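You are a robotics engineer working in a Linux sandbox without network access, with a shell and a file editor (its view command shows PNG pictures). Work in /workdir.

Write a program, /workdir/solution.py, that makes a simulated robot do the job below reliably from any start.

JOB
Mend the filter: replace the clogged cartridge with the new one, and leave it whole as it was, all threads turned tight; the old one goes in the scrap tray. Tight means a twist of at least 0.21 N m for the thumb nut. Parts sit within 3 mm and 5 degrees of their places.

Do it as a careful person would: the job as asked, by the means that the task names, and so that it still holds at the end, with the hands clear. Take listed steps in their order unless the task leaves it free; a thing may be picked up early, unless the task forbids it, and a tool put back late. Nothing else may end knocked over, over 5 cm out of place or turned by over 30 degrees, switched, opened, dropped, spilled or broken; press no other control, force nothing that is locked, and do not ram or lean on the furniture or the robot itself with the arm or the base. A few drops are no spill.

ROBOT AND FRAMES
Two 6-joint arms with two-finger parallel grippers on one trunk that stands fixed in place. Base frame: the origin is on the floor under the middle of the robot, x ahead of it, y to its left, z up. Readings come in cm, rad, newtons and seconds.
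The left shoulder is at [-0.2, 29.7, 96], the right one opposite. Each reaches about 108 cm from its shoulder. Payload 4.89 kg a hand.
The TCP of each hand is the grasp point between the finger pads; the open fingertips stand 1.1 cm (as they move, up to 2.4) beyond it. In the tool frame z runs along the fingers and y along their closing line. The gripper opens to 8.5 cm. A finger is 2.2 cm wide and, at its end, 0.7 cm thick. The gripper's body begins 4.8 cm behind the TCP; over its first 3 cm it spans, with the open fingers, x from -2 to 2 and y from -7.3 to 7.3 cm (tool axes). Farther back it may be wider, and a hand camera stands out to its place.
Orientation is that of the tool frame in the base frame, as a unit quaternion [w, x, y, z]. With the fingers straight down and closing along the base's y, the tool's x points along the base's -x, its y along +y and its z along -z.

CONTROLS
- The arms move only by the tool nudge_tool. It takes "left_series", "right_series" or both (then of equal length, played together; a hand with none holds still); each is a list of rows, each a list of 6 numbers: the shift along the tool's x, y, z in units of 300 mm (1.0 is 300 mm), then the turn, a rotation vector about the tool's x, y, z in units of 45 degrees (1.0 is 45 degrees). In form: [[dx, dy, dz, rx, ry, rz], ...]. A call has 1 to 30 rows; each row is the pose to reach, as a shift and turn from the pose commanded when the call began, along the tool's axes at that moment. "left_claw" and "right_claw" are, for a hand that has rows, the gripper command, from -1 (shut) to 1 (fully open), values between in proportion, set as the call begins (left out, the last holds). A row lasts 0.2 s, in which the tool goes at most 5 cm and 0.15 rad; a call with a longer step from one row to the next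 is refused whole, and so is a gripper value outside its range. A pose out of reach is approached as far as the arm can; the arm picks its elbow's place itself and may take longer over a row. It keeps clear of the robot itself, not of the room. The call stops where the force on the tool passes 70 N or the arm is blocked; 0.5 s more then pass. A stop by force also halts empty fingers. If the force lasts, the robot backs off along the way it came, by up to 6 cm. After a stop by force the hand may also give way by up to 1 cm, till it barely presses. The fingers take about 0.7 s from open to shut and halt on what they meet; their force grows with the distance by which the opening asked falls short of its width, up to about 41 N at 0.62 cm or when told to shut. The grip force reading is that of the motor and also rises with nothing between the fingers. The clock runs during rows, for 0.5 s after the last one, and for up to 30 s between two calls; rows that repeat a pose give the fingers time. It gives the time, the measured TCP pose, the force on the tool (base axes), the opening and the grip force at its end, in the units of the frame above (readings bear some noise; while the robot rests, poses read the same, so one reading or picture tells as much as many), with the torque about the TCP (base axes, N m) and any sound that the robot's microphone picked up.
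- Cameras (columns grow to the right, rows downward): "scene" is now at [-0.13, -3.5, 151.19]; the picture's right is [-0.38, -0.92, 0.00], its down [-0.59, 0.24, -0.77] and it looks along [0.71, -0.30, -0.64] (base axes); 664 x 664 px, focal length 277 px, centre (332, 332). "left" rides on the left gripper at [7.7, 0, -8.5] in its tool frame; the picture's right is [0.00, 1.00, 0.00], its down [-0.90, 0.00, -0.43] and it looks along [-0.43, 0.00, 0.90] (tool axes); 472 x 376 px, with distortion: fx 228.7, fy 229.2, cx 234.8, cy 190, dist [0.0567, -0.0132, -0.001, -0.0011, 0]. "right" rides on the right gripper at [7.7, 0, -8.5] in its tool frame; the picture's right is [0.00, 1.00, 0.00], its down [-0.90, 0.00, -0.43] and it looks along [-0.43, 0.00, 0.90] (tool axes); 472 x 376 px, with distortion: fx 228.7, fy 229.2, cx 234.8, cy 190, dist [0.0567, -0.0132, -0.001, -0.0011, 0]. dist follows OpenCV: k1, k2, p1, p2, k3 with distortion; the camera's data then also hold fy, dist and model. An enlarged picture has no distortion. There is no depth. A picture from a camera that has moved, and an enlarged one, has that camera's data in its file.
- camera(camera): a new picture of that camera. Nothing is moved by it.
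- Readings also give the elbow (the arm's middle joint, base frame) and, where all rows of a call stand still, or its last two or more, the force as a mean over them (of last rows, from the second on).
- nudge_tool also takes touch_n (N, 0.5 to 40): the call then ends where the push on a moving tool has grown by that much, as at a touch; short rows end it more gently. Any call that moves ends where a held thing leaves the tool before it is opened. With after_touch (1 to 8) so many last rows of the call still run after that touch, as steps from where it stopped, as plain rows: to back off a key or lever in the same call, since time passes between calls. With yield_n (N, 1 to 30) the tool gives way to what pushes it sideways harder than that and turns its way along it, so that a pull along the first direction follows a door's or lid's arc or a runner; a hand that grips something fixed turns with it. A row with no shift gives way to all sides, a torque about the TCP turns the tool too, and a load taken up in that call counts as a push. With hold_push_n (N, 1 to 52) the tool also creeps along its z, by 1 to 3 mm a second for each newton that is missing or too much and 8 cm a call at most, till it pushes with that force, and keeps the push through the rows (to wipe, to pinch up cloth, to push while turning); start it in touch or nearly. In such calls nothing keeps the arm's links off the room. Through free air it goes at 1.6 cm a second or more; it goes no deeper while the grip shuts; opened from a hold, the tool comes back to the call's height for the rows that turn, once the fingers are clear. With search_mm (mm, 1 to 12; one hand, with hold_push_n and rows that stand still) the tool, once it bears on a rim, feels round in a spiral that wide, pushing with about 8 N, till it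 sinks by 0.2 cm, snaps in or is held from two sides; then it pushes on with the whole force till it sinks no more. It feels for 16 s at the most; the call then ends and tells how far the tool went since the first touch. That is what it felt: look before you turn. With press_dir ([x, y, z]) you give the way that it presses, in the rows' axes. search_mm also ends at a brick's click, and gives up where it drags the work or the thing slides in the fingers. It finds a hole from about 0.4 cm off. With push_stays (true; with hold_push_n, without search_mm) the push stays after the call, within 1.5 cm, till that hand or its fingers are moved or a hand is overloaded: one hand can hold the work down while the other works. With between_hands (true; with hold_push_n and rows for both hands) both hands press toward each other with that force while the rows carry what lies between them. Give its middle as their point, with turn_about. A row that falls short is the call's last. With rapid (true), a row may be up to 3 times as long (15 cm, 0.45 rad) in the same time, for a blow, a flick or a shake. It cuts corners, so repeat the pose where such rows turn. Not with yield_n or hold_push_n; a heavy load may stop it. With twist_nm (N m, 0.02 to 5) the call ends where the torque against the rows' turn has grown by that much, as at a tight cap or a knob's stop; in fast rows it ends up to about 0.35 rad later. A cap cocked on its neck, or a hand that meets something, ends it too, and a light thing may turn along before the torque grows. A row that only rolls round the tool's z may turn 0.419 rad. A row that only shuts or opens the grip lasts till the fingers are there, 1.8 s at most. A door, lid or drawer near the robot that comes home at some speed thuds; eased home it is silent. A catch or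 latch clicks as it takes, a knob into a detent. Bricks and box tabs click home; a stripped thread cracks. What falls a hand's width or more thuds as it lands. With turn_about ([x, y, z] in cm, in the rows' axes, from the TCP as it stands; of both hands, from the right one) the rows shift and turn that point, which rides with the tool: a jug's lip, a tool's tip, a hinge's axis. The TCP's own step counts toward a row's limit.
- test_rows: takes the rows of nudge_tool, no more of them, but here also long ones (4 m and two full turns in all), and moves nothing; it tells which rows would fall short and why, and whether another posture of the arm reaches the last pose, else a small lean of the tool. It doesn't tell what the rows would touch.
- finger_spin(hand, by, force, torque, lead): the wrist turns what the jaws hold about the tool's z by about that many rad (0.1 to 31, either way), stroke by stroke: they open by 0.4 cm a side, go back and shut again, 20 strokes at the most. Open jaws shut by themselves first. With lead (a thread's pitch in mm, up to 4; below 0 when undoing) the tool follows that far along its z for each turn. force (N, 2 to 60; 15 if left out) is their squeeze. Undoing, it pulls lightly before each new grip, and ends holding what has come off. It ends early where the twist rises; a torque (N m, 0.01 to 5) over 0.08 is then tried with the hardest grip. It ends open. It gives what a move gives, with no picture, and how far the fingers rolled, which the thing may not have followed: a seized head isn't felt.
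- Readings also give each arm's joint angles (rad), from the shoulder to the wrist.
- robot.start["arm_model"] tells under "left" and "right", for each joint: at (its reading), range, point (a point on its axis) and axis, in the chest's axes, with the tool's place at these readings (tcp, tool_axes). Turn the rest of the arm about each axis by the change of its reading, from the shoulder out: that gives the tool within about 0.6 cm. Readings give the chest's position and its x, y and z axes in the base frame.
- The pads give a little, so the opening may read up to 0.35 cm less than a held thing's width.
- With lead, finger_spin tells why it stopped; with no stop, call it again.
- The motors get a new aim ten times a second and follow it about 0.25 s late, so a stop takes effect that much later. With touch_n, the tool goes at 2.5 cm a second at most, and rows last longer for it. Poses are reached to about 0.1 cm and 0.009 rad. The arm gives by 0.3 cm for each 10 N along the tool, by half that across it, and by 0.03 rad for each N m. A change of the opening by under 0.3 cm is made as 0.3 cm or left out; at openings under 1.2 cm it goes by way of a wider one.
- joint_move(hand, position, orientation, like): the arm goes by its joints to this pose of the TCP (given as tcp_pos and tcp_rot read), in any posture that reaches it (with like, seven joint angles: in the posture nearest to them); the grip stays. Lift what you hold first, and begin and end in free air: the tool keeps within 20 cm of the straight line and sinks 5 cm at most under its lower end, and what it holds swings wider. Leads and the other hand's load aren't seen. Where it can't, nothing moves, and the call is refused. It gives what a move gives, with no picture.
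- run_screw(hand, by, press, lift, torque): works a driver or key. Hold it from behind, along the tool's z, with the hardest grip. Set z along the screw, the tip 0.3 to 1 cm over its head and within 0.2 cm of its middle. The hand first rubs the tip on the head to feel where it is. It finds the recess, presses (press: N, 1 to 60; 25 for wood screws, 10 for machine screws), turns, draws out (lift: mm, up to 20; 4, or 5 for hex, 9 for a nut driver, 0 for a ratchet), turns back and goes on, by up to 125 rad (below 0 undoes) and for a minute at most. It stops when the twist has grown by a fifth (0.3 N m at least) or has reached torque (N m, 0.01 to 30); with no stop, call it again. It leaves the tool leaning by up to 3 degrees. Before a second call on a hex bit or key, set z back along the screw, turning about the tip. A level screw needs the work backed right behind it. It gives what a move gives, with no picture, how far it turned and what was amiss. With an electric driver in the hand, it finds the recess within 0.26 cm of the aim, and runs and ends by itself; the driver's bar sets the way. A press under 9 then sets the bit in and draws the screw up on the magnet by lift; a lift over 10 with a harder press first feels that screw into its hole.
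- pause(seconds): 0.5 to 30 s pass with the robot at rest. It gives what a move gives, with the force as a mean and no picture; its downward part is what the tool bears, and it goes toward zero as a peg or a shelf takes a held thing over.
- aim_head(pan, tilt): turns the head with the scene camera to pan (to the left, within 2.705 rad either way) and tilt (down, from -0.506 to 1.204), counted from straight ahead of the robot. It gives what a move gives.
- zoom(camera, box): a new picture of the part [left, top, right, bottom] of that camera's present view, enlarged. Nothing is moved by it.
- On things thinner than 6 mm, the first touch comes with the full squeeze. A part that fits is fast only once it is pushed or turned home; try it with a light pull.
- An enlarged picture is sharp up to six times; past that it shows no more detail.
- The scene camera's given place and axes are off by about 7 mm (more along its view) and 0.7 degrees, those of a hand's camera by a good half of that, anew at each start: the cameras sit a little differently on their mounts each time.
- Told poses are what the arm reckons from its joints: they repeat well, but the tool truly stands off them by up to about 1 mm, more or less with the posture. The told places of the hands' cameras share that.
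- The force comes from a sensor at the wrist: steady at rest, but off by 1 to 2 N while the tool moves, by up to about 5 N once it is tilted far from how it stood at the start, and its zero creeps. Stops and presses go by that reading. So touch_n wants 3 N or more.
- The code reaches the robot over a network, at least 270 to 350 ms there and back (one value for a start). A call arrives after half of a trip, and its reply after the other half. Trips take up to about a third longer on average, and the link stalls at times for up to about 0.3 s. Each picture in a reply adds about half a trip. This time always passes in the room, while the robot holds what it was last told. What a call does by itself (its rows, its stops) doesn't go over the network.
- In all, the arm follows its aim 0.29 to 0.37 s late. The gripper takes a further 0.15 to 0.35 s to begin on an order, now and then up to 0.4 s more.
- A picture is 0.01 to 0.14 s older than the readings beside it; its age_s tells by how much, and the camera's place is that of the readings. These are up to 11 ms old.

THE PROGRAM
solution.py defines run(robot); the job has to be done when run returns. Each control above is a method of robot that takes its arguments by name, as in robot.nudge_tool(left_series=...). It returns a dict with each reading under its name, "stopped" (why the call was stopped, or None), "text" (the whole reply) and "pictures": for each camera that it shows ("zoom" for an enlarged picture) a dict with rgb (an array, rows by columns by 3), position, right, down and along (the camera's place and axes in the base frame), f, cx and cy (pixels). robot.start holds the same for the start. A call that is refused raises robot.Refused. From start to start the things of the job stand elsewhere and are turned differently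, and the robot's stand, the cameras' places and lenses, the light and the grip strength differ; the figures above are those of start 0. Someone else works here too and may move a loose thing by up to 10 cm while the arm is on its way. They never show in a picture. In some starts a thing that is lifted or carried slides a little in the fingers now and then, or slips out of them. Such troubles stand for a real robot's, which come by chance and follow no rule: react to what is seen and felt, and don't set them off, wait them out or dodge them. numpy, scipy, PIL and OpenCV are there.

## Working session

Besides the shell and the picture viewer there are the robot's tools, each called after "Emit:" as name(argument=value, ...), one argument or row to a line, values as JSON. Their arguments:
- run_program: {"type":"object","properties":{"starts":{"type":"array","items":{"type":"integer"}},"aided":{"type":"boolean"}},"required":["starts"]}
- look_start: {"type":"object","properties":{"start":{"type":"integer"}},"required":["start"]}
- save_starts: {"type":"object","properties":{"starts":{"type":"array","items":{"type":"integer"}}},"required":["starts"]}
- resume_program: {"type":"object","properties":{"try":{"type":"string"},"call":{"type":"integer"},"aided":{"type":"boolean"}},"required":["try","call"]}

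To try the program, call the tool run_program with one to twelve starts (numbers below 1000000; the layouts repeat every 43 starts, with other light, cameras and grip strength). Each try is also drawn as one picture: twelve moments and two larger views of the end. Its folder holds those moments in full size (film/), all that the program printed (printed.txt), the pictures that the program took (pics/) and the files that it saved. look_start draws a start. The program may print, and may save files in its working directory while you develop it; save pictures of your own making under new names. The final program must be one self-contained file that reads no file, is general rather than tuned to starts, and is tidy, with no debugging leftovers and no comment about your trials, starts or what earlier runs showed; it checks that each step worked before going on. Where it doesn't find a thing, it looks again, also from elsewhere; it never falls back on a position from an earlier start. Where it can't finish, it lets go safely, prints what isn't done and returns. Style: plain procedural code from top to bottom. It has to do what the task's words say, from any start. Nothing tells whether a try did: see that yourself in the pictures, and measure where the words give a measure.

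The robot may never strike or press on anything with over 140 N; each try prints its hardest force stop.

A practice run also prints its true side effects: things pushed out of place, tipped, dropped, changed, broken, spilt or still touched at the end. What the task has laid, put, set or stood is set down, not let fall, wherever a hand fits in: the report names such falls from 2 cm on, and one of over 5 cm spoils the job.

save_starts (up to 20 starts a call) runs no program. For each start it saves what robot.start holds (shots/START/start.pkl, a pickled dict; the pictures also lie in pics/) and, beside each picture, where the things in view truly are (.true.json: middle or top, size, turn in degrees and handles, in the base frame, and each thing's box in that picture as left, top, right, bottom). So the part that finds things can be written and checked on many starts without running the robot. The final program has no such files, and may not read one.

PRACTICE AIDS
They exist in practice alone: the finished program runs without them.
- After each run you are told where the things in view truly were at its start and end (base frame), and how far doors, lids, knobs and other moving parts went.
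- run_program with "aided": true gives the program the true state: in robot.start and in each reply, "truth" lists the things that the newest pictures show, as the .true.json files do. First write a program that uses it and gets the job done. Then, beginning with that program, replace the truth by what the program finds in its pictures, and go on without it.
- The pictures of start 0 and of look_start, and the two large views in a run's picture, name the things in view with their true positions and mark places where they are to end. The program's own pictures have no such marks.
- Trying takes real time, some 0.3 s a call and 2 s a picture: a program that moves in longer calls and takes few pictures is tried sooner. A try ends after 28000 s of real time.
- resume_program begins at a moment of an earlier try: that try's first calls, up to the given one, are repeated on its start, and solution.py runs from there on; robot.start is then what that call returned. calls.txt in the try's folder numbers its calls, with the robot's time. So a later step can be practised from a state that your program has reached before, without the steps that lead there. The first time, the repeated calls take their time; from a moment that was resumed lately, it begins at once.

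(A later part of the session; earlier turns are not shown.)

```bash
cd /workdir && cat src/f_room.py
```

```text
# ---------------------------------------------------------------- reach and room

def arm_points(position, axes):
    """The middle of the wrist, the first wrist joint, and the direction from that joint to the middle."""
    wrist = position - 24.2 * axes[:, 2]
    out = wrist - S.shoulder
    side = heading(np.arctan2(out[1], out[0]) - np.arcsin(min(1, 13.4 / np.hypot(out[0], out[1]))) + np.pi / 2)
    link = unit(np.cross(axes[:, 2], side))
    return wrist, wrist - 10 * link - 13.4 * side, link


def spare_reach(position, axes):
    return 81.7 - np.linalg.norm(arm_points(position, axes)[1] - S.shoulder)


def wrist_roll(position, axes):
    link = arm_points(position, axes)[2]
    return np.arctan2(np.cross(axes[:, 0], link) @ axes[:, 2], -link @ axes[:, 0])


def within_reach(position, axes):
    """The position, drawn toward the shoulder as far as the arm needs."""
    inward = unit((S.shoulder - position) * [1, 1, 0])
    return next((position + k * inward for k in range(40) if spare_reach(position + k * inward, axes) > 1), position)


def fingertip(opening):
    return np.interp(opening, [3.5, 4.8, 6.4, 8.5], [2.35, 2.14, 1.8, 1.1])


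def finger_pieces(opening):
    """The corners of the two pads and of the links behind them, in the tool frame."""
    tip, half = fingertip(opening), opening / 2
    pad = [(1.1, half, tip), (1.1, half + 0.7, tip), (1.1, half + 0.7, tip - 1.9), (1.1, half, tip - 3.8)]
    link = [(0.8, half + 0.7, tip - 1.5), (0.8, half + 1.5, tip - 2.2), (1.4, half + 2.4, tip - 4.5), (1.4, half + 0.3, tip - 4),
            (2, min(half + 3.6, 7.3), -5.5), (2, 1.0, -5.5)]
    return [np.array([[i * x, side * y, z] for x, y, z in piece for i in (-1, 1)]) for side in (-1, 1) for piece in (pad, link)]


BODY_BALLS = np.array([[0, y, -7, 2.1] for y in (-5, -2.5, 0, 2.5, 5)] + [[0, 0, z, 4.2] for z in (-11, -14, -17, -20)]
                      + [[0, 0, -24.2, 5.2], [9.1, 0, -8.8, 2.2], [6, 0, -10, 2.0], [-4.6, 0, -9.7, 3.0]])


def gripper_balls(opening):
    """Balls (x, y, z, radius) that cover the hand, in the tool frame."""
    corners = np.vstack(finger_pieces(opening))
    return np.vstack([np.column_stack([corners, np.zeros(len(corners))]), BODY_BALLS])


def arm_balls(position, axes, balls):
    """These balls of the hand at that pose, and those that cover the wrist and the end of the forearm."""
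    wrist, joint, link = arm_points(position, axes)
    arm = [[*point, 5.5] for point in (wrist - 10 * link, joint, joint + 10 * unit(S.shoulder - joint))]
    return np.vstack([np.column_stack([balls[:, :3] @ axes.T + position, balls[:, 3]]), arm])


def outside_by(*gaps):
    """The signed distance to a body from the distances beyond each pair of its faces."""
    return np.linalg.norm(np.maximum(gaps, 0), axis=0) + np.minimum(np.max(gaps, 0), 0)


def box_gaps(points, size, x, y, yaw):
    local = (points - [x, y, S.bench]) @ turn(yaw * UP)
    return np.abs(local[:, 0]) - size[0] / 2, np.abs(local[:, 1]) - size[1] / 2, local[:, 2] - size[2]


def round_distances(points, solids, top, axis):
    along = (points - top) @ axis
    across = np.linalg.norm(points - top - along[:, None] * axis, axis=1)
    return [outside_by(across - r, np.maximum(low - along, along - high)) for r, low, high in solids]


def distances(points, skip):
    """How far points are from the flat things that parts rest on, and from all else but the part skipped."""
    x, y, z = points.T
    flats = [z - S.bench, outside_by(*box_gaps(points, PLATE_SIZE, *S.foot[:2], S.base_yaw))]
    depth, across, height = ((points - [*S.leaflet[:2], S.bench]) @ turn(S.leaflet[2] * UP)).T
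    lean = np.arctan2(LEAFLET_SIZE[0] / 2, LEAFLET_SIZE[2])
    leaflet = outside_by(height * np.sin(lean) - depth * np.cos(lean), np.abs(across) - LEAFLET_SIZE[1] / 2,
                         height - LEAFLET_SIZE[2]) - 0.3
    back_wall, side_wall = S.front + BENCH_DEPTH - x, y - S.end + 2
    shelf = outside_by(back_wall - 9, S.bench + 33 - z)
    others = [leaflet, back_wall, side_wall, shelf]
    for thing in round_things(skip):
        others += round_distances(points, *thing)
    if S.board is not None:
        flats.append(outside_by(*box_gaps(points, BOARD_SIZE, *S.board)))
        flats += round_distances(points, [(0.9, 0, 2.0)], np.append(S.board[:2], S.bench), UP)
    if S.tray is not None:
        long, short, high = box_gaps(points, TRAY_SIZE, *S.tray)
        others.append(outside_by(np.abs(outside_by(long, short) + 0.2) - 0.3, high))
    return np.min(flats, 0), np.min(others, 0)


def room(poses, opening, skip=None, load=None):
    """For each of these poses, the least gap between the hand and the things round it."""
    balls = gripper_balls(opening)
    if load is not None:
        balls = np.vstack([balls, np.column_stack([load, np.zeros(len(load))])])
    balls = np.vstack([arm_balls(position, axes, balls) for position, axes in poses])
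    flats, others = distances(balls[:, :3], skip)
    gaps = np.minimum((flats - balls[:, 3]) * np.where(balls[:, 3] > 0, 1, 3), others - balls[:, 3])
    return gaps.reshape(len(poses), -1).min(1)


def poses_between(start, end, step):
    """The straight way from one pose to another, rolling in the direction that the wrist's range allows."""
    (first, first_axes), (last, last_axes) = start, end
    tip = swing(first_axes[:, 2], last_axes[:, 2])
    rest = (tip @ first_axes).T @ last_axes
    roll = np.arctan2(rest[1, 0], rest[0, 0])
    roll += 2 * np.pi * round((wrist_roll(*end) - wrist_roll(*start) - roll) / (2 * np.pi))
    tip = Rotation.from_matrix(tip).as_rotvec()
    count = int(max(np.linalg.norm(last - first) / step, np.hypot(np.linalg.norm(tip), roll) / 0.13)) + 1
    return [(first + t * (last - first), turn(t * tip) @ first_axes @ turn(t * roll * UP))
            for t in np.arange(1, count + 1) / count]


# ---------------------------------------------------------------- planning grips

def side_grip(name, hold, slant):
    """How a part lies in the tool frame when the ends of the pads have it round its side at that hold."""
    depth, width = hold
    axis = np.array([np.sin(slant), 0, -np.cos(slant)])
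    return Record(name=name, top=(fingertip(width) - 0.85) * UP + depth * axis, axis=axis, width=width)


def straight_grip(name):
    return side_grip(name, PARTS[name].holds[0], 0)


def is_sound(grip):
    """Whether the pads have enough of the part, and no other piece of the hand meets it."""
    part, balls, tip = PARTS[grip.name], gripper_balls(grip.width + 0.1), fingertip(grip.width)
    line = grip.top - np.arange(0.05, part.height, 0.1)[:, None] * grip.axis
    wide = np.min(round_distances(line + [0, grip.width / 2, 0], part.solids, grip.top, grip.axis), 0) < 0.2
    between = (np.abs(line[:, 0]) < 1.1) & (line[:, 2] < tip) & (line[:, 2] > tip - 3.8)
    gaps = np.min(round_distances(balls[:, :3], part.solids, grip.top, grip.axis), 0) - balls[:, 3]
    return np.sum(wide & between) >= 8 and gaps.min() > 0


def all_grips(name):
    """The sound grips round the part's side, at any slant, and those on its two faces."""
    part = PARTS[name]
    grips = [side_grip(name, hold, slant) for hold in part.holds for slant in np.radians(np.arange(-170, 181, 10))]
    grips = [grip for grip in grips if is_sound(grip)]
    for axis in np.array([[0, 1.0, 0], [0, -1.0, 0]]) if part.height < 7 else ():
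        top = (fingertip(part.height) - 0.85) * UP + part.height / 2 * axis
        grips.append(Record(name=name, top=top, axis=axis, width=part.height))
    return grips


def hand_pose(grip, top, axis, spin=0.0):
    """The hand's pose that puts the gripped part there. With no spin the jaws close level, along y if they can."""
    level = np.cross(axis, UP) if abs(axis[2]) < 0.9 else np.cross(axis, heading(0))
    jaws = np.cross(grip.axis, np.cross([0, 1, 0] if abs(grip.axis[1]) < 0.7 else [1, 0, 0], grip.axis))
    frames = [np.column_stack([np.cross(unit(y), z), unit(y), z]) for y, z in ((level, axis), (jaws, grip.axis))]
    axes = turn(spin * axis) @ frames[0] @ frames[1].T
    return top - axes @ grip.top, axes


SPINS = np.arange(-np.pi, np.pi, np.pi / 12)


def arm_strain(position, axes):
    """How awkward the pose is for the arm; infinite where it can't take it or can't lift from it."""
    lean, roll = angle_between(axes[:, 2], -UP), abs(wrist_roll(position, axes))
    reach = min(spare_reach(position + z * UP, axes) for z in (-0.5, 4))
    sideways = abs(axes[:, 2] @ unit(np.cross(UP, position - S.shoulder)))
    if lean > 1.2 or roll > 2.9 or reach < 0.6 or sideways > 0.8:
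        return np.inf
    return 0.2 * roll + 0.5 * lean + 0.2 * max(0, 3 - reach) + 0.4 * S.tries * S.random.random()


def best_hand(grip, top, axis, limit=np.inf):
    """The best way for the hand to hold the part there, at a cost under the limit: its spin and opening, or None."""
    best, spun = None, Rotation.from_rotvec(SPINS[:, None] * axis).as_matrix() @ hand_pose(grip, top, axis)[1]
    leans = np.arccos(np.clip(-spun[:, 2, 2], -1, 1))
    for k in np.argsort(leans):
        position, axes = top - spun[k] @ grip.top, spun[k]
        if leans[k] > 1.2 or 0.5 * leans[k] > limit:
            break
        strain = arm_strain(position, axes)
        if strain >= limit:
            continue
        poses = [(position, axes), (position - 4 * axes[:, 2], axes)]
        shut = room(poses[:1], grip.width, grip.name)[0]
        for play in (2.2, 1.1) if shut > 0.2 else ():
            opening = min(grip.width + play, 8.5)
            gap = min(shut, *room(poses, opening, grip.name))
            cost = strain + 0.5 * (2.2 - play) + 1.5 * max(0, 1.6 - gap)
            if gap > 0.2 and cost < limit:
                best, limit = Record(grip=grip, spin=SPINS[k], opening=opening, cost=cost), cost
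    return best


def open_space(spots, name):
    """How much bare bench there is round each of these spots for the part."""
    boxes = ((PLATE_SIZE, (*S.foot[:2], S.base_yaw)), (TRAY_SIZE, S.tray), (BOARD_SIZE, S.board))
    gaps = [outside_by(*box_gaps(spots, size, *pose)[:2]) for size, pose in boxes if pose is not None]
    return np.min(gaps + [distances(spots + 2 * UP, name)[1] - 1.5, spots[:, 0] - S.front, spots[:, 1] - S.end - 10], 0)


def free_spots(name):
    """A few spots on the bench with room for the part, near where it is and away from the edge, the best first."""
    here = tool_pose()[0] if S.held else pose_of(name)[0]
    xs, ys = np.meshgrid(S.front + np.arange(4.6, 28), S.end + np.arange(15, BENCH_LENGTH - 15))
    spots = np.column_stack([xs.ravel(), ys.ravel(), np.full(xs.size, S.bench)])
    gap = open_space(spots, name)
    score = np.minimum(gap, 7) + 0.7 * np.minimum(spots[:, 0] - S.front, 12) - 0.12 * flat_distance(spots, here)
    score[(gap < 4.5) | (flat_distance(spots, S.shoulder) > 84)] = -np.inf
    for spot in S.blocked_spots:
        score[flat_distance(spots, spot) < 9] -= 20
    chosen = []
    while len(chosen) < 3 and np.isfinite(score.max()):
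        chosen.append(spots[np.argmax(score)])
        score[flat_distance(spots, chosen[-1]) < 9] = -np.inf
    return chosen


def landings_on(name, spots, cost):
    """The poses in which the part can rest on these spots. The farther from upright, the more they cost."""
    part, landings = PARTS[name], []
    for rank, spot in enumerate(spots):
        toward = np.arctan2(*(S.shoulder - spot)[1::-1])
        axes = [(UP, 0)] + [(heading(toward + off), 10 + abs(off)) for off in np.radians(np.arange(-135, 181, 45))]
        axes += [(-axis, extra) for axis, extra in axes if extra < 12] if part.two_sided else [(-UP, 20)]
        axes += [(tool_pose()[1] @ S.held.axis, 26)] if S.held else []
        for axis, extra in axes:
            top = spot + axis * part.height / 2
            top = top + (spot[2] - lowest_point(name, top, axis)) * UP
            landings.append(Record(top=top, axis=axis, cost=cost + extra + 0.4 * rank))
    return landings


def bench_landings(name, cost=0):
    return landings_on(name, free_spots(name), cost)


def best_landing(grip, landings, limit=np.inf):
    """The best of the landings for a part in that grip, with the hand's way to do it, or None."""
    best = None
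    for landing in sorted(landings, key=lambda landing: landing.cost):
        hand = best_hand(grip, landing.top, landing.axis, limit - landing.cost) if landing.cost < limit else None
        if hand is not None:
            limit = landing.cost + hand.cost
            best = Record(top=landing.top, axis=landing.axis, hand=hand, cost=limit)
    return best


def straight_hand(name):
    return best_hand(straight_grip(name), *pose_of(name))


def plan_transfer(name, landings):
    """The way to take the part that gets it best to one of the landings, or None."""
    pose, best, limit = pose_of(name), None, np.inf
    straight = straight_hand(name)
    if straight is not None and best_landing(straight.grip, landings, 3) is not None:
        return straight
    hands = [hand for hand in (best_hand(grip, *pose) for grip in all_grips(name)) if hand is not None]
    for hand in sorted(hands, key=lambda hand: hand.cost):
        landing = best_landing(hand.grip, landings, limit - hand.cost)
        if landing is not None:
            best, limit = hand, hand.cost + landing.cost
    return best


def push_strokes(name, points):
    """The strokes along which the part can slide, each with a cost that is low if it ends on open bench."""
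    middle, raised, strokes = points.mean(0), points + 0.2 * UP, []
    before = min(0, np.min(distances(raised, name)))
    for stroke in np.vstack([circle(6, 0, 24), circle(11, 0, 24)]):
        jam = max(0, before - np.min(distances(np.vstack([raised + t * stroke for t in np.arange(1, 8) / 8]), name)))
        goal = np.append((middle + 0.85 * stroke)[:2], S.bench)
        if jam < 0.8 and goal[0] > min(middle[0] - 0.1, S.front + 7):
            strokes.append((stroke, 4 * jam + 0.1 * np.linalg.norm(stroke) + max(0, 5 - open_space(goal[None], name)[0])))
    return sorted(strokes, key=lambda item: item[1])


def plan_push(name):
    """A pose for the shut fingers beside the part, and a stroke that pushes it toward open bench, or None."""
    points, corners = placed(outline(PARTS[name]), *pose_of(name)), np.vstack(finger_pieces(0))
    middle, best, limit = points.mean(0), None, np.inf
    leanings = [turn(lean * heading(angle)) @ DOWN for lean in (0.3, 0.55, 0.8, 1.05) for angle in SPINS[::2]]
    options = [axes @ turn(roll * UP) for axes in [DOWN] + leanings for roll in SPINS[::2]]
    strains = np.array([arm_strain(middle, axes) for axes in options])
    for stroke, cost in push_strokes(name, points):
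        run_up = ((middle - points) @ unit(stroke)).max() + 1.8
        for k in np.argsort(strains):
            if cost + strains[k] >= limit:
                break
            axes = options[k]
            position = middle - run_up * unit(stroke) - fingertip(0) * axes[:, 2]
            position[2] = max(position[2], points[:, 2].min() + 0.4 - (corners @ axes[2]).min())
            gap = room([(position, axes), (position - 4 * axes[:, 2], axes)], 0).min()
            if gap > 0.2:
                gap = min(gap + 0.5, *room([(position + t * stroke, axes) for t in np.arange(1, 7) / 6], 0, name))
                total = cost + strains[k] + 1.5 * max(0, 1.2 - gap)
                if gap > 0.2 and total < limit:
                    best, limit = (position, axes, stroke), total
    return best
```

```bash
cd /workdir && cat src/g_move.py src/h_find.py
```

```text
# ---------------------------------------------------------------- moving and looking

def tool_pose(hand='right'):
    w, x, y, z = S.reply[hand + '_tcp_rot']
    return np.array(S.reply[hand + '_tcp_pos'], float), Rotation.from_quat([x, y, z, w]).as_matrix()


def opening_now():
    return S.reply['right_grip_width']


def force_now():
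    return np.array(S.reply.get('right_mean force', S.reply['right_force']), float)


def send(rows, hand='right', opening=None, **limits):
    """Plays rows of shifts (cm) and turns (rad). Returns why they stopped, or None."""
    scaled = (np.array(rows, float) / ([30] * 3 + [np.pi / 4] * 3)).tolist()
    if opening is not None:
        limits[hand + '_claw'] = float(np.clip(opening / 8.5 * 2 - 1, -1, 1))
    try:
        S.reply = S.robot.nudge_tool(**{hand + '_series': scaled}, **limits)
    except S.robot.Refused as refusal:
        raise Trouble(f'a move was refused ({refusal})')
    if S.held is not None and (opening_now() < S.held.width - 0.9 or 'held thing left' in (S.reply['stopped'] or '')):
        lose_hold()
    return S.reply['stopped']


def forget(name):
    S.places[name] = middle_of(name, *S.poses.pop(name))


def forget_round(place, radius):
    """Forgets the poses of the parts near the place, since they may have been knocked."""
    for name in [name for name, (top, _) in S.poses.items() if flat_distance(top, place) < radius]:
        forget(name)


def lose_hold():
    name, S.held = S.held.name, None
    S.places[name] = np.append(tool_pose()[0][:2], S.bench)
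    forget_round(S.places[name], 20)
    raise Trouble(f'the {name} slipped out of the fingers')


def move(position, axes, step=4.0, hand='right', opening=None, touch=None):
    """Goes straight to the pose. With touch it may end there, and tells whether it did."""
    start = tool_pose(hand)
    if touch:
        step = max(step, np.linalg.norm(position - start[0]) / 19.5)
    poses = poses_between(start, (position, axes), step)
    for first in range(0, len(poses), 20):
        origin, frame = poses[first - 1] if first else start
        rows = [[*(p - origin) @ frame, *Rotation.from_matrix(frame.T @ r).as_rotvec()] for p, r in poses[first:first + 20]]
        rows += rows[-1:] * 2 * (first + 20 >= len(poses))
        stopped = send(rows, hand, opening, **({'touch_n': touch} if touch else {}))
        if stopped and not touch:
            raise Trouble(f'the arm was stopped ({stopped})')
        if stopped:
            return True
    return False


def shift(offset, step=2.0, touch=None):
    position, axes = tool_pose()
    return move(position + offset, axes, step, touch=touch)


def set_opening(opening):
    send([[0] * 6] * 3, opening=opening)


def roll_hand(angle, sink=0.0, **limits):
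    """Rolls the hand about its own axis and lets it sink along it."""
    count = int(abs(angle) / 0.4) + 1
    rows = [[0, 0, sink * k / count, 0, 0, angle * k / count] for k in range(1, count + 1)]
    return send(rows + rows[-1:] * 2, **limits)


def ways_between(start, end):
    """The straight way, and ways that run level at some height and reach each end from above or below."""
    ends, ways = (start, end), [[start, end]]
    span = flat_distance(start[0], end[0])
    toward = (end[0] - start[0]) * [1, 1, 0] / max(span, 1e-6)
    low, high = sorted(position[2] for position, _ in ends)
    for height in np.arange(low, high + 33, 2):
        for aside in [step for step in (9, 12, 15) if step < span] if height < high - 1 else [0]:
            for back in (0, -4, 4, 8, 14, 20):
                legs = []
                for (position, axes), inward in zip(ends, (toward, -toward)):
                    points = [position + aside * inward] if position[2] > height + 1 else []
                    x, y, _ = (points or [position])[0]
                    points.append(within_reach(np.array([x - back, y, height]), axes))
                    legs.append([(point, axes) for point in points if np.linalg.norm(point - position) > 0.5])
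                ways.append([start] + legs[0] + legs[1][::-1] + [end])
    return ways


def way_cost(way):
    """A way's length. A load makes it dearer the higher it runs and the nearer to the bench's edge."""
    points = np.array([position for position, _ in way])
    x, _, z = (points[1:] + points[:-1]).T / 2
    weights = 1 if S.held is None else 1 + (z - points[:, 2].min()) / 4 + np.maximum(0, S.front + 10 - x) / 2
    return np.sum(np.linalg.norm(np.diff(points, axis=0), axis=1) * weights + 4)


def travel(position, axes, opening=None):
    """Goes to the pose by a way that keeps the hand and its load clear of everything known."""
    start, end = tool_pose(), (position, axes)
    width = max(opening or 0, opening_now())
    load = None if S.held is None else placed(outline(PARTS[S.held.name])[::2], S.held.top, S.held.axis)
    need = min(1.2, room([start, end], width, load=load).min() - 0.2)
    best, limit = None, np.inf
    for cost, way in sorted(((way_cost(way), way) for way in ways_between(start, end)), key=lambda item: item[0]):
        if cost >= limit:
            break
        poses = [pose for a, b in zip(way, way[1:]) for pose in poses_between(a, b, 1.5)]
        gaps = room(poses, width, load=load)
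        cost += 10 * np.sum(np.maximum(0, 2 - gaps))
        if cost < limit and gaps.min() >= need and min(spare_reach(*pose) for pose in poses) > 0.2:
            best, limit = way, cost
    if best is None:
        raise Trouble('there is no clear way for the hand')
    for pose in best[1:]:
        move(*pose, 4.0 if S.held is None else 2.5, opening=opening)


def look(point=None, size=None, at_load=False):
    """A picture from the right hand, enlarged to about that many cm round the point."""
    position, axes = tool_pose()
    whole = np.array(S.camera.size, float)
    centre, half = whole / 2, whole / 2
    if point is not None:
        seen = S.camera.axes @ ((point - position) @ axes - S.camera.eye)
        half = np.clip(size * S.camera.f / max(seen[2], 1), 32, half[1]) * whole / whole[1]
        centre = np.clip(S.camera.f * seen[:2] / max(seen[2], 1) + S.camera.middle, half, whole - half)
    box = [int(round(value)) for value in (*(centre - half), *(centre + half))]
    view = make_view(S.robot.zoom(camera='right', box=box)['pictures']['zoom'])
    for piece in finger_pieces(opening_now()):
        paint(view.blind, view, piece @ axes.T + position)
    if S.held is not None and not at_load:
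        paint(view.blind, view, placed(outline(PARTS[S.held.name]) * 1.05, S.held.top, S.held.axis) @ axes.T + position)
    return view


def look_from(position, point=None, size=None, axes=DOWN):
    travel(within_reach(np.array(position, float), axes), axes, 8.5 if S.held is None else None)
    return look(point, size)


# ---------------------------------------------------------------- knowing where things are

def overview(x, ys, height=44):
    """Whole pictures of the bench from high above."""
    views = []
    for y in sorted(ys, reverse=bool(tool_pose()[0][1] > np.mean(ys))):
        if S.leaflet is None:
            move(within_reach(np.array([x, y, S.bench + height]), DOWN), DOWN, opening=8.5)
            views.append(look())
        else:
            views.append(look_from([min(x, S.leaflet[0] - 4), max(y, S.end + 18), S.bench + height]))
    return views


def calibrate():
    """Looks at the filter from all round and feels its top, for the camera's mount and the bench's height."""
    shape = filter_shape(S.stack)
    first = look_from(S.foot + [-6, 0, 30], S.foot + 14 * UP, 6.5)
    guess = S.foot + best_shift([first], shape, S.foot, UP, grid(*np.eye(3)[:2], 3, 0.08))
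    views = [first] + [look_from(guess + [-2, side, 25], guess + 14 * UP, 5) for side in (8, -8)]
    views += [look_from(guess + 20.5 * UP, guess + 15 * UP, 3.5, DOWN @ turn(roll * UP)) for roll in (1.75, 0, -1.75)]
    fit = fit_mount(views, shape, guess)
    if fit is None:
        raise Trouble('the pictures of the filter disagree')
    move(fit[1] + 20.5 * UP, DOWN, opening=0)
    set_opening(0)
    if not shift(-4.5 * UP, 0.2, touch=3.5):
        raise Trouble('the top of the nut was not felt')
    bench = tool_pose()[0][2] - fingertip(0) - PARTS['thumb nut'].seat
    shift(3 * UP)
    fit = fit_mount(views, shape, np.append(fit[1][:2], bench))
    if fit is None:
        raise Trouble('the felt top of the nut is not where it was seen')
    S.mount, S.foot = fit
    S.bench = bench


def survey():
    """Finds the filter, the bench's edges, the leaflet, the tray and the board."""
    for x, ys in ((70, (-58, -34, -10)), (62, (-60, -42, -22, 0)), (78, (-52, -28, -6))):
        S.leaflet = None
        views = overview(x, ys)
        S.foot = find_filter_foot(views)
        if S.foot is not None and find_bench(views):
            break
    else:
        raise Trouble('the filter and its bench were not found')
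    calibrate()
    for view in views:
        correct_view(view, S.mount)
    if not find_bench(views):
        raise Trouble('the bench cannot be made out')
    S.base_yaw = find_base_yaw(views)
    S.tray, S.board = fit_box(views, 'brass', TRAY_SIZE), fit_box(views, 'green', BOARD_SIZE)


def fit_filter(view, reach):
    """Corrects the filter's place from a picture. Tells whether it was found within that reach."""
    shape, slack = filter_shape(S.stack), [0.4, 0.4, 0.02, 0.002, 0.002, 0.002]
    guess = S.foot + best_shift([view], shape, S.foot, UP, grid(*np.eye(3)[:2], reach, max(0.06, reach / 85)))
    foot, _, share = fit_rims([view], shape, guess, UP, slack)
    if share > 0.45:
        S.foot = np.append(foot[:2], S.bench)
    return share > 0.45


def refind_filter():
    """Looks for the filter from above when it is not where it stood."""
    shift(within_reach(np.append(tool_pose()[0][:2], S.bench + 34), DOWN) - tool_pose()[0])
    for offset in ([-2, 0, 34], [2, 9, 34], [2, -9, 34]):
        view = look_from(S.foot + offset, S.foot + 8 * UP, 17)
        if fit_filter(view, 12):
            S.base_yaw = find_base_yaw([view])
            return
    raise Trouble('the filter was not found')


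def colour_share(view, name, top):
    """How much of the upright part's top face has the part's colour."""
    part = PARTS[name]
    pixels = project(view, top + circle(0.8 * part.solids[0][0], 0, 24))
    return sample(colour_mask(view, part.colour).astype(np.float32), pixels)[is_clear(view, pixels)].sum() / 24


def seat_error(view, name):
    """How far over its seat the part sits on the rod, or None if it isn't there."""
    part = PARTS[name]
    fits = [fit_rims([view], part, S.foot + (part.seat + rise) * UP, UP, [0.06, 0.06, 0.3, 0.02, 0.02, 0.02])
            for rise in (0, 0.35, THREAD_LENGTH)]
    top, axis, share = max(fits, key=lambda fit: fit[2])
    there = share > 0.4 and flat_distance(top, S.foot) < 0.3 and colour_share(view, name, top) > 0.4
    return top[2] - S.bench - part.seat if there else None


def look_at_filter(name):
    seat = PARTS[name].seat
    return look_from(S.foot + max(seat + 6, 20.5) * UP, S.foot + (seat - 2) * UP, 5.5)


def viewpoints(name, place):
    """Three places for the hand, well apart, from which little of the part's place is hidden."""
    height, targets = max(S.bench + 24, place[2] + 14), place + circle(1.5, 0.7, 12)
    spots = np.array([within_reach(np.array([place[0] + ahead, place[1] + side, height]), DOWN)
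                      for ahead in (-6, 1, 8) for side in (-12, -6, 0, 6, 12)])
    hidden = np.array([is_hidden(targets, spot + DOWN @ S.camera.eye, round_things(name)).mean() for spot in spots])
    score = 2 * S.tries * S.random.random(len(spots)) - 20 * hidden - 0.3 * flat_distance(spots, place)
    score -= 50 * np.maximum(0, 2 - room([(spot, DOWN) for spot in spots], 8.5))
    chosen, apart = [], np.full(len(spots), 13.0)
    for _ in range(3):
        chosen.append(spots[np.argmax(score + apart - 50 * (apart < 5))])
        apart = np.minimum(apart, flat_distance(spots, chosen[-1]))
    return sorted(chosen, key=lambda spot: flat_distance(spot, tool_pose()[0]))


def look_closely(name, place):
    """The part's pose from close pictures of the place, or None."""
    views = [look_from(spot, place, PARTS[name].height * 0.6 + 4.5) for spot in viewpoints(name, place)]
    for view in views:
        view.things = round_things(name)
    return fit_part(views, name)


def search(name, views):
    """Looks closely at the patches in these pictures that may be the part."""
    patches = [blob for view in views for blob in part_patches(view, name)[0] if 2.5 < blob.area < 150]
    tried = []
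    for blob in sorted(patches, key=lambda blob: -blob.area):
        if len(tried) < 4 and all(flat_distance(blob.place, place) > 4 for place in tried):
            tried.append(blob.place)
            pose = look_closely(name, blob.place)
            if pose is not None:
                return pose
    return None


def locate(name):
    """Finds a part: on the rod, where it was last known to be, or anywhere on the bench."""
    part, place, pose = PARTS[name], S.places.get(name), None
    if place is not None and flat_distance(place, S.foot) < 7:
        error = seat_error(look_at_filter(name), name)
        if error is not None and error < 0.25 + THREAD_LENGTH * (name == 'thumb nut'):
            S.stack.append(name)
            S.nut_rise = max(error, 0)
            return
        pose = look_closely(name, S.foot + (part.seat - part.height / 2 + 1) * UP)
    if place is not None and pose is None:
        if S.tray is not None and flat_distance(place, np.append(S.tray[:2], 0)) < 22:
            find_tray()
        pose = search(name, overview(place[0], [place[1]], 32))
    for ahead, height, sides in ((8, 42, (-32, -8, 20)), (16, 34, (-44, -24, -9, 9, 30)), (0, 44, (-40, -14, 14, 36))):
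        pose = pose or search(name, overview(S.front + ahead, S.foot[1] + np.array(sides), height))
    if pose is None:
        raise Trouble(f'the {name} was not found')
    S.poses[name] = pose


def locate_parts():
    """Finds the parts whose poses are not known, the tall ones first since they may hide the others."""
    for name in sorted(PARTS, key=lambda name: -PARTS[name].height):
        if name not in S.stack and name not in S.poses and not (S.held and S.held.name == name):
            locate(name)


def find_tray():
    """Measures the tray afresh from above it, and looks over the bench if it isn't there."""
    for _ in range(2):
        if S.tray is not None:
            spot = np.append(S.tray[:2], S.bench)
            tray = fit_box([look_from(spot + [-4, -6, 28])], 'brass', TRAY_SIZE)
            if tray is not None:
                S.tray = tray
                return
        S.tray = None
        S.tray = fit_box(overview(S.front, S.foot[1] + np.array([-15, 15, 35])), 'brass', TRAY_SIZE)
    raise Trouble('the scrap tray was not found')


def check_hold():
    """Measures how the held part lies in the fingers. Tells whether it could."""
    grip, (position, axes) = S.held, tool_pose()
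    part, top, axis = PARTS[grip.name], position + axes @ grip.top, axes @ grip.axis
    pads = position + axes @ (1.5 * UP)
    view = look((pads + top - axis * part.height / 2) / 2, 2.4 + 0.4 * part.height, at_load=True)
    fits = []
    for slant in np.radians([0, 8, -8, 16, -16, 26, -26, 38, -38]):
        tip = turn(slant * axes[:, 1])
        guess = pads + tip @ (top - pads)
        guess += best_shift([view], part, guess, tip @ axis, grid(axes[:, 0], axes[:, 2], 1.4, 0.07))
        fits.append(fit_rims([view], part, guess, tip @ axis, [0.4, 0.05, 0.4, 0.01, 0.1, 0.01], frame=axes))
        if fits[-1][2] > 0.6:
            break
    seen_top, seen_axis, share = max(fits, key=lambda fit: fit[2])
    if share > 0.4:
        grip.top, grip.axis = (seen_top - position) @ axes, seen_axis @ axes
    return share > 0.4
```

```bash
cd /workdir && cat src/i_task.py dev.py
```

```text
# ---------------------------------------------------------------- taking and setting down

def approach(position, axes):
    """The last centimetres to a pose, in stages so that each takes out the error of the one before."""
    for back in (0.8, 0.0):
        if move(position - back * axes[:, 2], axes, 0.45, touch=6):
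            shift(-3 * axes[:, 2])
            raise Trouble('the fingers met something on the way in')
    if np.linalg.norm(tool_pose()[0] - position) > 0.08:
        move(position, axes)


def close_on(name, width):
    set_opening(0)
    if abs(opening_now() - width + 0.1) > 0.45:
        set_opening(width + 2)
        raise Trouble(f'the fingers did not close on the {name}')


def is_on_rod(name):
    return flat_distance(middle_of(name, *pose_of(name)), S.foot) < 2


def take(hand):
    """Checks that the part is still there, grips it and lifts it clear."""
    name = hand.grip.name
    part, (top, axis), on_rod = PARTS[name], pose_of(name), is_on_rod(name)
    position, axes = hand_pose(hand.grip, top, axis, hand.spin)
    back = max(4.0, (S.bench + ROD_TOP + 3.5 - position[2]) / -axes[2, 2] if on_rod else 0)
    travel(within_reach(position - back * axes[:, 2], axes), axes, hand.opening)
    view = look(top - axis * part.height * 0.3, 4.5 + 0.1 * part.height)
    if name in S.stack:
        if not fit_filter(view, 0.8):
            refind_filter()
            raise Trouble('the filter has moved')
        top, axis = pose_of(name)
    else:
        forget(name)
        view.things = round_things(name)
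        top, axis, share = fit_rims([view], part, top, axis, [0.15, 0.15, 0.04, 0.015, 0.015, 0.015])
        if share < share_needed() - 0.06:
            raise Trouble(f'the {name} is no longer where it was')
    approach(*hand_pose(hand.grip, top, axis, hand.spin))
    close_on(name, hand.grip.width)
    lift(hand.grip, S.bench + ROD_TOP + 1.5 - lowest_point(name, top, axis) if on_rod else 2.5)


def lift(grip, height):
    """Lifts what the fingers have closed on, and puts it back if it is caught."""
    S.held, start = Record(**vars(grip)), tool_pose()
    if grip.name in S.stack:
        S.stack.remove(grip.name)
    if shift(max(height, 1) * UP, 0.5, touch=12):
        move(*start, 0.5, touch=6)
        let_go()
        raise Trouble(f'the {grip.name} is caught on something')


def let_go():
    grip, S.held = S.held, None
    position, axes = tool_pose()
    S.places[grip.name] = position + axes @ grip.top
    set_opening(grip.width + 1.1)


def set_down(landings):
    """Lowers the held part onto the best of the landings until it rests there, and lets go."""
    name = S.held.name
    check_hold()
    landing = best_landing(S.held, [Record(top=each.top + 0.2 * UP, axis=each.axis, cost=each.cost) for each in landings])
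    if landing is None:
        raise Trouble(f'there is no place for the {name}')
    position, axes = hand_pose(S.held, landing.top, landing.axis, landing.hand.spin)
    travel(position + 2.3 * UP, axes)
    check_hold()
    position, axes = hand_pose(S.held, landing.top, landing.axis, landing.hand.spin)
    if move(position + 0.6 * UP, axes, 0.4, touch=4) or not move(position - 1.1 * UP, axes, 0.12, touch=3.5):
        S.blocked_spots.append(landing.top)
        shift(3 * UP)
        raise Trouble(f'the {name} did not meet the bench where it should')
    let_go()
    if abs(landing.axis[2]) == 1:
        S.poses[name] = right_way_up(name, np.append(S.places[name][:2], landing.top[2] - 0.2), landing.axis)
    set_opening(landing.hand.opening)
    shift(-4 * axes[:, 2])


def push_out(name):
    """Pushes a part toward open bench with the shut fingers."""
    plan = plan_push(name)
    if plan is None:
        forget(name)
        raise Trouble(f'the hand cannot get at the {name}')
    position, axes, stroke = plan
    set_opening(0)
    travel(within_reach(position - 4 * axes[:, 2], axes), axes)
    forget_round(position, 15)
    approach(position, axes)
    shift(stroke, 0.3, touch=8)
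    move(tool_pose()[0] - 0.5 * unit(stroke) - 4 * axes[:, 2], axes, 0.5, touch=15)


def transfer(name, landings):
    """Moves the part to the best of the landings, or first makes room for the hand."""
    if S.held is not None and S.held.name != name:
        landings = bench_landings(S.held.name)
    if S.held is None:
        hand, top = plan_transfer(name, landings), pose_of(name)[0]
        for other in sorted(S.poses, key=lambda other: flat_distance(S.poses[other][0], top)):
            if hand is None and other != name and flat_distance(S.poses[other][0], top) < 14:
                landings = bench_landings(other)
                hand = plan_transfer(other, landings)
        if hand is None and name in S.stack:
            raise Trouble(f'the hand cannot get at the {name}')
        if hand is None:
            return push_out(name)
        take(hand)
    set_down(landings)


def stand_ready(name):
    """Sees to it that the part stands on the bench where a hand from above can take it."""
    for _ in range(7):
        locate_parts()
        if name in S.poses and S.poses[name][1][2] > 0.9 and not is_on_rod(name) and straight_hand(name) is not None:
            return
        transfer(name, bench_landings(name))
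    raise Trouble(f'the {name} could not be stood up')


# ---------------------------------------------------------------- the steps of the job

def reach_for_nut(roll):
    """Brings the open fingers round the nut on the rod, with the wrist at that roll."""
    if not fit_filter(look_at_filter('thumb nut'), 1.5):
        refind_filter()
        raise Trouble('the filter has moved')
    position = pose_of('thumb nut')[0] + 0.9 * UP
    roll_hand(roll - S.reply['right_joint angles'][6], opening=5.0)
    approach(position, swing(tool_pose()[1][:, 2], -UP) @ tool_pose()[1])


def unscrew():
    """Undoes the nut stroke by stroke until a light pull lifts it, and keeps it in the fingers."""
    name, stroke = 'thumb nut', 5.6
    reach_for_nut(stroke / 2)
    for _ in range(16):
        close_on(name, 3.2)
        rise = min(LEAD * stroke / (2 * np.pi), THREAD_LENGTH + 0.1 - S.nut_rise)
        if roll_hand(-stroke, -rise):
            raise Trouble('the hand was stopped while undoing the nut')
        S.nut_rise += rise
        if S.nut_rise > THREAD_LENGTH - 0.2:
            before = force_now()[2]
            roll_hand(0, -0.3)
            if force_now()[2] > before - 2.5:
                return lift(straight_grip(name), 2.0)
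            roll_hand(0, 0.3)
        set_opening(4.0)
        roll_hand(stroke)
    raise Trouble('the nut does not come off')


def remove_nut():
    locate_parts()
    if 'thumb nut' in S.stack:
        unscrew()
    stand_ready('thumb nut')


def in_tray(name):
    top, axis = S.poses[name]
    inside = max(box_gaps(middle_of(name, top, axis)[None], TRAY_SIZE, *S.tray)[:2]) < -2
    return inside and lowest_point(name, top, axis) < S.bench + 0.8


def scrap_old_cartridge():
    name = 'old cartridge'
    for _ in range(5):
        find_tray()
        locate_parts()
        if name in S.poses and in_tray(name):
            return
        floor = np.append(S.tray[:2], S.bench + 0.4)
        spots = [floor, floor + 1.2 * unit((S.shoulder - floor) * [1, 1, 0])]
        transfer(name, landings_on(name, spots, 0) + bench_landings(name, 16))
        if name in S.poses:
            forget(name)
    raise Trouble('the old cartridge did not get into the tray')


def check_straight_hold():
    grip = S.held
    if not check_hold() or grip.axis[2] > -np.cos(0.25) or abs(grip.top[0]) > 0.9 or not -0.5 < grip.top[2] < 1.7:
        raise Trouble(f'the {grip.name} has slid in the fingers')


def lower_onto_rod():
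    """Brings the held part over the rod, lowers it to its seat by feel and lets go."""
    name, S.nut_rise = S.held.name, THREAD_LENGTH
    seat, entry = seat_height(name), ROD_TOP + PARTS[name].height

    def over(height, side=0.0):
        return hand_pose(S.held, S.foot + [0, side, height], UP)

    def height_now():
        position, axes = tool_pose()
        return (position + axes @ S.held.top)[2] - S.bench

    position, axes = over(entry + 1.8, np.copysign(9, tool_pose()[0][1] - S.foot[1]))
    travel(within_reach(position, axes), axes)
    if not fit_filter(look(S.foot + 9 * UP, 8), 1.5):
        refind_filter()
        raise Trouble('the filter has moved')
    check_straight_hold()
    move(*over(entry + 1.5), 2.0)
    check_straight_hold()
    stages = [entry + 0.9, entry + 0.3] + [ROD_TOP + 2.7, ROD_TOP + 2.1] * (name == 'bowl') + [seat + 0.8] * (name != 'thumb nut')
    touched = any(move(*over(height), 0.3, touch=5) for height in stages)
    for touch in (4, 7, 10):
        if touched:
            shift(np.clip(0.015 * force_now() * [1, 1, 0], -0.1, 0.1))
        touched = shift((seat - 0.6 - height_now()) * UP, 0.12, touch=touch)
        if height_now() < seat + 0.3:
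            break
    error = height_now() - seat
    if error > 0.3 or not touched:
        shift((entry + 1.5 - height_now()) * UP, 0.5, touch=15)
        raise Trouble(f'the {name} stopped {error:.1f} cm over its seat')
    let_go()
    S.stack.append(name)
    shift(max(3, S.bench + ROD_TOP + 3.5 - tool_pose()[0][2]) * UP)


def mount(name):
    """Puts the part on the rod and checks by eye that it sits there."""
    locate_parts()
    if name not in S.stack:
        stand_ready(name)
        take(straight_hand(name))
        lower_onto_rod()
    view = look_at_filter(name)
    fit_filter(view, 0.8)
    error = seat_error(view, name)
    if error is None or error > 0.25 + THREAD_LENGTH * (name == 'thumb nut'):
        S.stack.remove(name)
        raise Trouble(f'the {name} is not seated')


def final_twist():
    """Turns the nut on in small steps. Returns the twist that it bore, as a median since readings chatter."""
    set_opening(4.0)
    roll_hand(-1.0 - S.reply['right_joint angles'][6])
    zero = S.reply['right_wrist_torque'][2]
    close_on('thumb nut', 3.2)
    twists, borne = [0.0] * 4, 0.0
    while len(twists) < 36 and borne < 0.27:
        roll_hand(0.04)
        twists.append(S.reply['right_wrist_torque'][2] - zero)
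        borne = max(borne, np.median(twists[-5:]))
    return borne


def tighten():
    """Runs the nut down stroke by stroke, turns it tight and checks by eye that it is down."""
    name, stroke, twist = 'thumb nut', 5.6, 0.0
    mount(name)
    reach_for_nut(-stroke / 2)
    for _ in range(14):
        close_on(name, 3.2)
        sink = min(LEAD * stroke / (2 * np.pi), S.nut_rise)
        stopped = roll_hand(stroke, sink, twist_nm=0.12)
        S.nut_rise -= sink
        if stopped:
            twist = final_twist()
        set_opening(4.0)
        if twist > 0.24:
            break
        roll_hand(-stroke / 2 - S.reply['right_joint angles'][6])
    set_opening(6.0)
    shift(4 * UP)
    error = seat_error(look_at_filter(name), name)
    if error is None:
        S.stack.remove(name)
        raise Trouble('the nut is not on the rod')
    S.nut_rise = max(error, 0)
    if twist <= 0.24 or error > 0.25:
        raise Trouble(f'the nut stands {error:.1f} cm high at a twist of {twist:.2f} N m')
    print(f'The thumb nut is tight at {twist:.2f} N m.')


def back_off():
    """Opens the empty hand a little and takes it up and clear."""
    if S.held is None and S.leaflet is not None:
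        set_opening(min(opening_now() + 1.2, 8.5))
        position, axes = tool_pose()
        if position[2] < S.bench + ROD_TOP + 3:
            shift(-3.5 * axes[:, 2], 0.5, touch=15)


def persist(step, *arguments):
    """Does a step, and starts it again after a trouble, each time with more variety in views and grips."""
    for tries in range(TRIES):
        S.tries = tries
        try:
            if tries:
                back_off()
            return step(*arguments)
        except Trouble as trouble:
            if tries == TRIES - 1:
                raise
            print(f'Trouble: {trouble}; trying again.')


def clear_hands():
    """Raises both hands, and takes the left one aside."""
    for hand in ('left', 'right'):
        position, axes = tool_pose(hand)
        move(np.append(position[:2], max(position[2], S.bench + 40)), axes, hand=hand)
    move(np.array([48, 42, S.bench + 44]), DOWN, hand='left')


def withdraw():
    """Sets down what is still in the fingers and takes the hand away from the work."""
    if S.held is not None:
        set_down(bench_landings(S.held.name))
    if S.leaflet is not None:
        back_off()
        travel(within_reach(np.array([S.front - 4, S.foot[1] - 15, S.bench + 36]), DOWN), DOWN, 8.5)


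def run(robot):
    S.robot, S.reply = robot, robot.start
    picture, (position, axes) = robot.start['pictures']['right'], tool_pose()
    S.camera = Record(eye=(np.array(picture['position']) - position) @ axes, f=picture['f'], size=picture['rgb'].shape[1::-1],
                      axes=np.array([picture['right'], picture['down'], picture['along']]) @ axes,
                      middle=np.array([picture['cx'], picture['cy']]))
    S.shoulder = np.array(robot.start['chest position']) + robot.start['arm_model']['right']['point'][0]
    S.mount, S.bench, S.base_yaw, S.nut_rise = np.zeros(6), 74.0, 0.0, 0.0
    S.foot = S.front = S.end = S.leaflet = S.tray = S.board = S.held = None
    S.stack = ['old cartridge', 'seal ring', 'bowl', 'thumb nut']
    S.poses, S.places, S.blocked_spots, S.random = {}, {}, [], np.random.default_rng(0)
    steps = [('clear the view', clear_hands),
             ('survey the bench', survey),
             ('stand the new cartridge ready', stand_ready, 'new cartridge'),
             ('take off the thumb nut', remove_nut),
             ('take off the bowl', stand_ready, 'bowl'),
             ('take off the seal ring', stand_ready, 'seal ring'),
             ('put the old cartridge in the tray', scrap_old_cartridge),
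             ('fit the new cartridge', mount, 'new cartridge'),
             ('fit the seal ring', mount, 'seal ring'),
             ('fit the bowl', mount, 'bowl'),
             ('fit and tighten the thumb nut', tighten)]
    for number, (_, step, *arguments) in enumerate(steps):
        try:
            persist(step, *arguments)
        except Trouble as trouble:
            print(f'Giving up: {trouble}. Not done: ' + '; '.join(left[0] for left in steps[number:]) + '.')
            break
    else:
        print('The filter is mended.')
    try:
        persist(withdraw)
    except Trouble as trouble:
        print(f'The hand could not withdraw: {trouble}.')


# ---- dev logging
import pickle, time, functools
np.set_printoptions(precision=2, suppress=True, linewidth=200)
DROPS, DROP_CM, SEED = 0, 70, 0
DEV = Record(depth=0, views=[], truth={}, n=0)
TRUE = {'thumb nut': 'thumb nut', 'bowl': 'filter bowl', 'seal ring': 'seal ring', 'old cartridge': 'clogged cartridge', 'new cartridge': 'new cartridge'}
def _short(a):
    if isinstance(a, np.ndarray): return np.array2string(a) if a.size <= 6 else 'arr'
    if isinstance(a, float): return '%.2f' % a
    if isinstance(a, (tuple, list)): return '(' + ','.join(_short(x) for x in a[:4]) + ')' if len(a) < 8 else '[%d]' % len(a)
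    if isinstance(a, Record): return '{' + ' '.join(k + '=' + _short(v) for k, v in vars(a).items()) + '}' if not hasattr(a, 'tones') else 'view%d' % a.n
    return str(a)[:60]
_print = print; _LOG = open('log.txt', 'w')
def _log(*a): _print('%6.1f' % S.reply['clock'], ' ' * DEV.depth, *a, flush=True, file=_LOG)
def print(*a): _print(*a); _log('PRINT', *a)
def _trace(name, before=True):
    f = globals()[name]
    def g(*a, **k):
        t = time.process_time()
        if before: _log('>', name, *[_short(x) for x in a])
        DEV.depth += before
        try: r = f(*a, **k)
        finally: DEV.depth -= before
        if not before or r is not None: _log('=', name, *([_short(x) for x in a if isinstance(x, str)] if not before else []), _short(r), '%.1fs' % (time.process_time() - t))
        return r
    globals()[name] = g
for _n in 'survey calibrate refind_filter look_closely push_out search find_tray take locate lift set_down transfer stand_ready unscrew lower_onto_rod mount final_twist tighten back_off withdraw'.split(): _trace(_n)
for _n in 'fit_mount seat_error plan_transfer plan_push fit_box'.split(): _trace(_n, False)
_fit_rims = fit_rims
def fit_rims(views, shape, top, axis, *a, **k):
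    r = _fit_rims(views, shape, top, axis, *a, **k)
    DEV.share = r[2]
    for v in views: DEV.views[v.n]['fits'].append((vars(shape), r[0], r[1], r[2]))
    return r
_make_view = make_view
def make_view(p):
    v = _make_view(p); v.n = len(DEV.views)
    DEV.views.append(dict(pic={k: x for k, x in p.items() if k != 'rgb'}, png=cv2.imencode('.png', p['rgb'])[1], fits=[], clock=S.reply['clock'], tool=tool_pose(), opening=opening_now(),
        state={k: (dict(x) if k in ('poses', 'places') else list(x) if k == 'stack' else Record(**vars(x)) if k == 'held' and x else x) for k, x in vars(S).items() if k not in ('robot', 'reply', 'random')}, truth=dict(DEV.last)))
    return v
def _true(name):
    t = DEV.last.get(name)
    return 'true %s tilt %s' % (t['centre'], t['tilt']) if t else ''
_check_hold = check_hold
def check_hold():
    a, b = S.held.top.copy(), S.held.axis.copy()
    try: return _check_hold()
    finally:
        p, R = tool_pose()
        _log('hold view%d' % (len(DEV.views) - 1), S.held.name, S.held.top, 'd', S.held.top - a, 'tilt', np.degrees(S.held.axis[:2]), 'd%.1f' % np.degrees(angle_between(b, S.held.axis)), 'share %.2f w %.2f' % (DEV.share, opening_now()), p + R @ (S.held.top - S.held.axis * PARTS[S.held.name].height / 2), _true(TRUE[S.held.name]))
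_fit_filter = fit_filter
def fit_filter(view, reach):
    a = S.foot; r = _fit_filter(view, reach)
    _log('filter view%d' % view.n, r, S.foot, 'd', (S.foot - a)[:2], 'share %.2f' % DEV.share, _true('filter base')); return r
_fit_part = fit_part
def fit_part(views, name):
    r = _fit_part(views, name)
    fits = sorted((f[3] for f in DEV.views[views[0].n]['fits']), reverse=True)
    _log('part views', [v.n for v in views], name, r and r[0] - r[1] * PARTS[name].height / 2, r and r[1], np.array(fits[:5]), _true(TRUE[name])); return r
_move = move
def move(position, axes, step=4.0, hand='right', opening=None, touch=None):
    if S.held is not None and not touch: _log('carry', position, axes[:, 2])
    d = np.linalg.norm(position - tool_pose()[0])
    if DROPS and S.held is not None and not touch and d > 2 and DEV.drops < DROPS and DEV.rng.random() < d / DROP_CM * (2 if max(position[2], tool_pose()[0][2]) > 88 else .5):
        DEV.drops += 1; poses = poses_between(tool_pose(), (position, axes), 0.8); k = DEV.rng.integers(len(poses))
        held = S.held; _move(*poses[max(0, k - 4)], step); S.held = None
        p0, R0 = tool_pose(); ps = poses_between((p0, R0), poses[min(len(poses) - 1, k + 4)], step)
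        _send([[*(p - p0) @ R0, *Rotation.from_matrix(R0.T @ r).as_rotvec()] for p, r in ps] + [], 'right', held.width + 1.0)
        _log('DEVDROP', held.name, tool_pose()[0] - S.foot); set_opening(0); S.held = held; lose_hold()
    return _move(position, axes, step, hand, opening, touch)
_send = send
def send(rows, hand='right', opening=None, **k):
    try: return _send(rows, hand, opening, **k)
    finally:
        r = S.reply
        if r['stopped'] or k or 'sound' in r['text'] or 'thud' in r['text'] or DEV.verbose:
            extra = [l.replace('(right hand): ','')[:60] for l in r['text'].split('\n') if not l.startswith(('left_', 'right_', 'chest', 'head', 'clock', 'right joints', 'left joints'))]
            _log('send', len(rows), k, tool_pose()[0], 'F', force_now(), 'Tz', r['right_wrist_torque'][2], 'w', opening_now(), extra or '')
DEV.verbose = False
class _Robot:
    def __init__(self, r): self.r = r
    def __getattr__(self, n):
        f = getattr(self.r, n)
        if n != 'zoom': return f
        def g(**k):
            r = f(**k); DEV.last = {t['name']: t for t in r.get('truth', []) if 'centre' in t}; return r
        return g
_run = run
def run(robot):
    DEV.last = {}; DEV.drops = 0; DEV.rng = np.random.default_rng(int(robot.start['pictures']['right']['rgb'].sum()) + SEED)
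    try: _run(_Robot(robot))
    finally:
        _log('state', {k: _short(getattr(S, k)) for k in ('bench', 'front', 'end', 'leaflet', 'tray', 'board', 'base_yaw', 'mount')}, 'cpu %.0f' % time.process_time())
        pickle.dump(DEV.views, open('views.pkl', 'wb'))
```

```bash
cd /workdir && for s in 100 103 109 111; do echo "== $s"; grep -n -B3 -A16 "no longer where" runs/027_start$s/log.txt | grep -E "take|PRINT|part views" | cut -c1-260 | sed -E 's/\{grip=\{name=/{/; s/ +/ /g'; done
```

```text
== 100
110- 376.2 > take {new cartridge top=[0. 0. 0.49] axis=[ 0. 0. -1.] width=4.80} spin=-0.52 opening=7.00 cost=0.03}
111: 381.6 PRINT Trouble: the new cartridge is no longer where it was; trying again.
118- 398.3 part views [39, 40, 41] new cartridge [ 82.86 -59.49 77.29] [0. 0. 1.] [0.66 0.66] 
122- 398.3 > take {new cartridge top=[0. 0. 0.49] axis=[ 0. 0. -1.] width=4.80} spin=-0.26 opening=7.00 cost=0.05}
141- 439.2 > take {seal ring top=[0. 0. 1.2] axis=[ 0. 0. -1.] width=3.80} spin=0.00 opening=6.00 cost=1.08}
142: 444.6 PRINT Trouble: the seal ring is no longer where it was; trying again.
149- 460.8 part views [49, 50, 51] seal ring [ 75.46 -29.28 74.72] [-0.02 0. 1. ] [0.6 0.6 0.6 0.6 0.6] true [75.5, -29.3, 74.7] tilt 0
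153- 460.8 > take {seal ring top=[0. 0. 1.2] axis=[ 0. 0. -1.] width=3.80} spin=-0.52 opening=6.00 cost=1.27}
== 103
97- 353.5 > take {new cartridge top=[0. 0. 0.49] axis=[ 0. 0. -1.] width=4.80} spin=-0.52 opening=7.00 cost=0.16}
98: 358.8 PRINT Trouble: the new cartridge is no longer where it was; trying again.
105- 375.1 part views [36, 37, 38] new cartridge [ 78.2 -57.65 77.39] [-0. -0.01 1. ] [0.74 0.73] true [78.2, -57.7, 77.3] tilt 0
109- 375.1 > take {new cartridge top=[0. 0. 0.49] axis=[ 0. 0. -1.] width=4.80} spin=0.00 opening=7.00 cost=0.10}
== 109
156- 478.3 > take {seal ring top=[0. 0. 1.2] axis=[ 0. 0. -1.] width=3.80} spin=0.26 opening=6.00 cost=1.08}
157: 483.4 PRINT Trouble: the seal ring is no longer where it was; trying again.
166- 503.0 part views [54, 55, 56] seal ring [86.1 -1.66 74.77] [-0.01 -0.01 1. ] [0.68 0.68 0.68 0.68 0.68] true [86.1, -1.7, 74.7] tilt 0
170- 503.0 > take {seal ring top=[0. 0. 1.2] axis=[ 0. 0. -1.] width=3.80} spin=0.52 opening=6.00 cost=1.20}
== 111
137- 429.6 > take {bowl top=[0. 0. 1.1] axis=[ 0. 0. -1.] width=3.20} spin=-0.52 opening=5.40 cost=0.01}
138: 433.6 PRINT Trouble: the bowl is no longer where it was; trying again.
145- 449.5 part views [46, 47, 48] bowl [ 90.92 -75.64 79.14] [-0. -0. 1.] [0.71 0.71 0.37 0.36] true [90.9, -75.6, 79.0] tilt 0
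151- 449.5 > take {bowl top=[0.02 0. 1.6 ] axis=[-0.17 0. -0.98] width=3.20} spin=-0.26 opening=5.40 cost=0.15}
```

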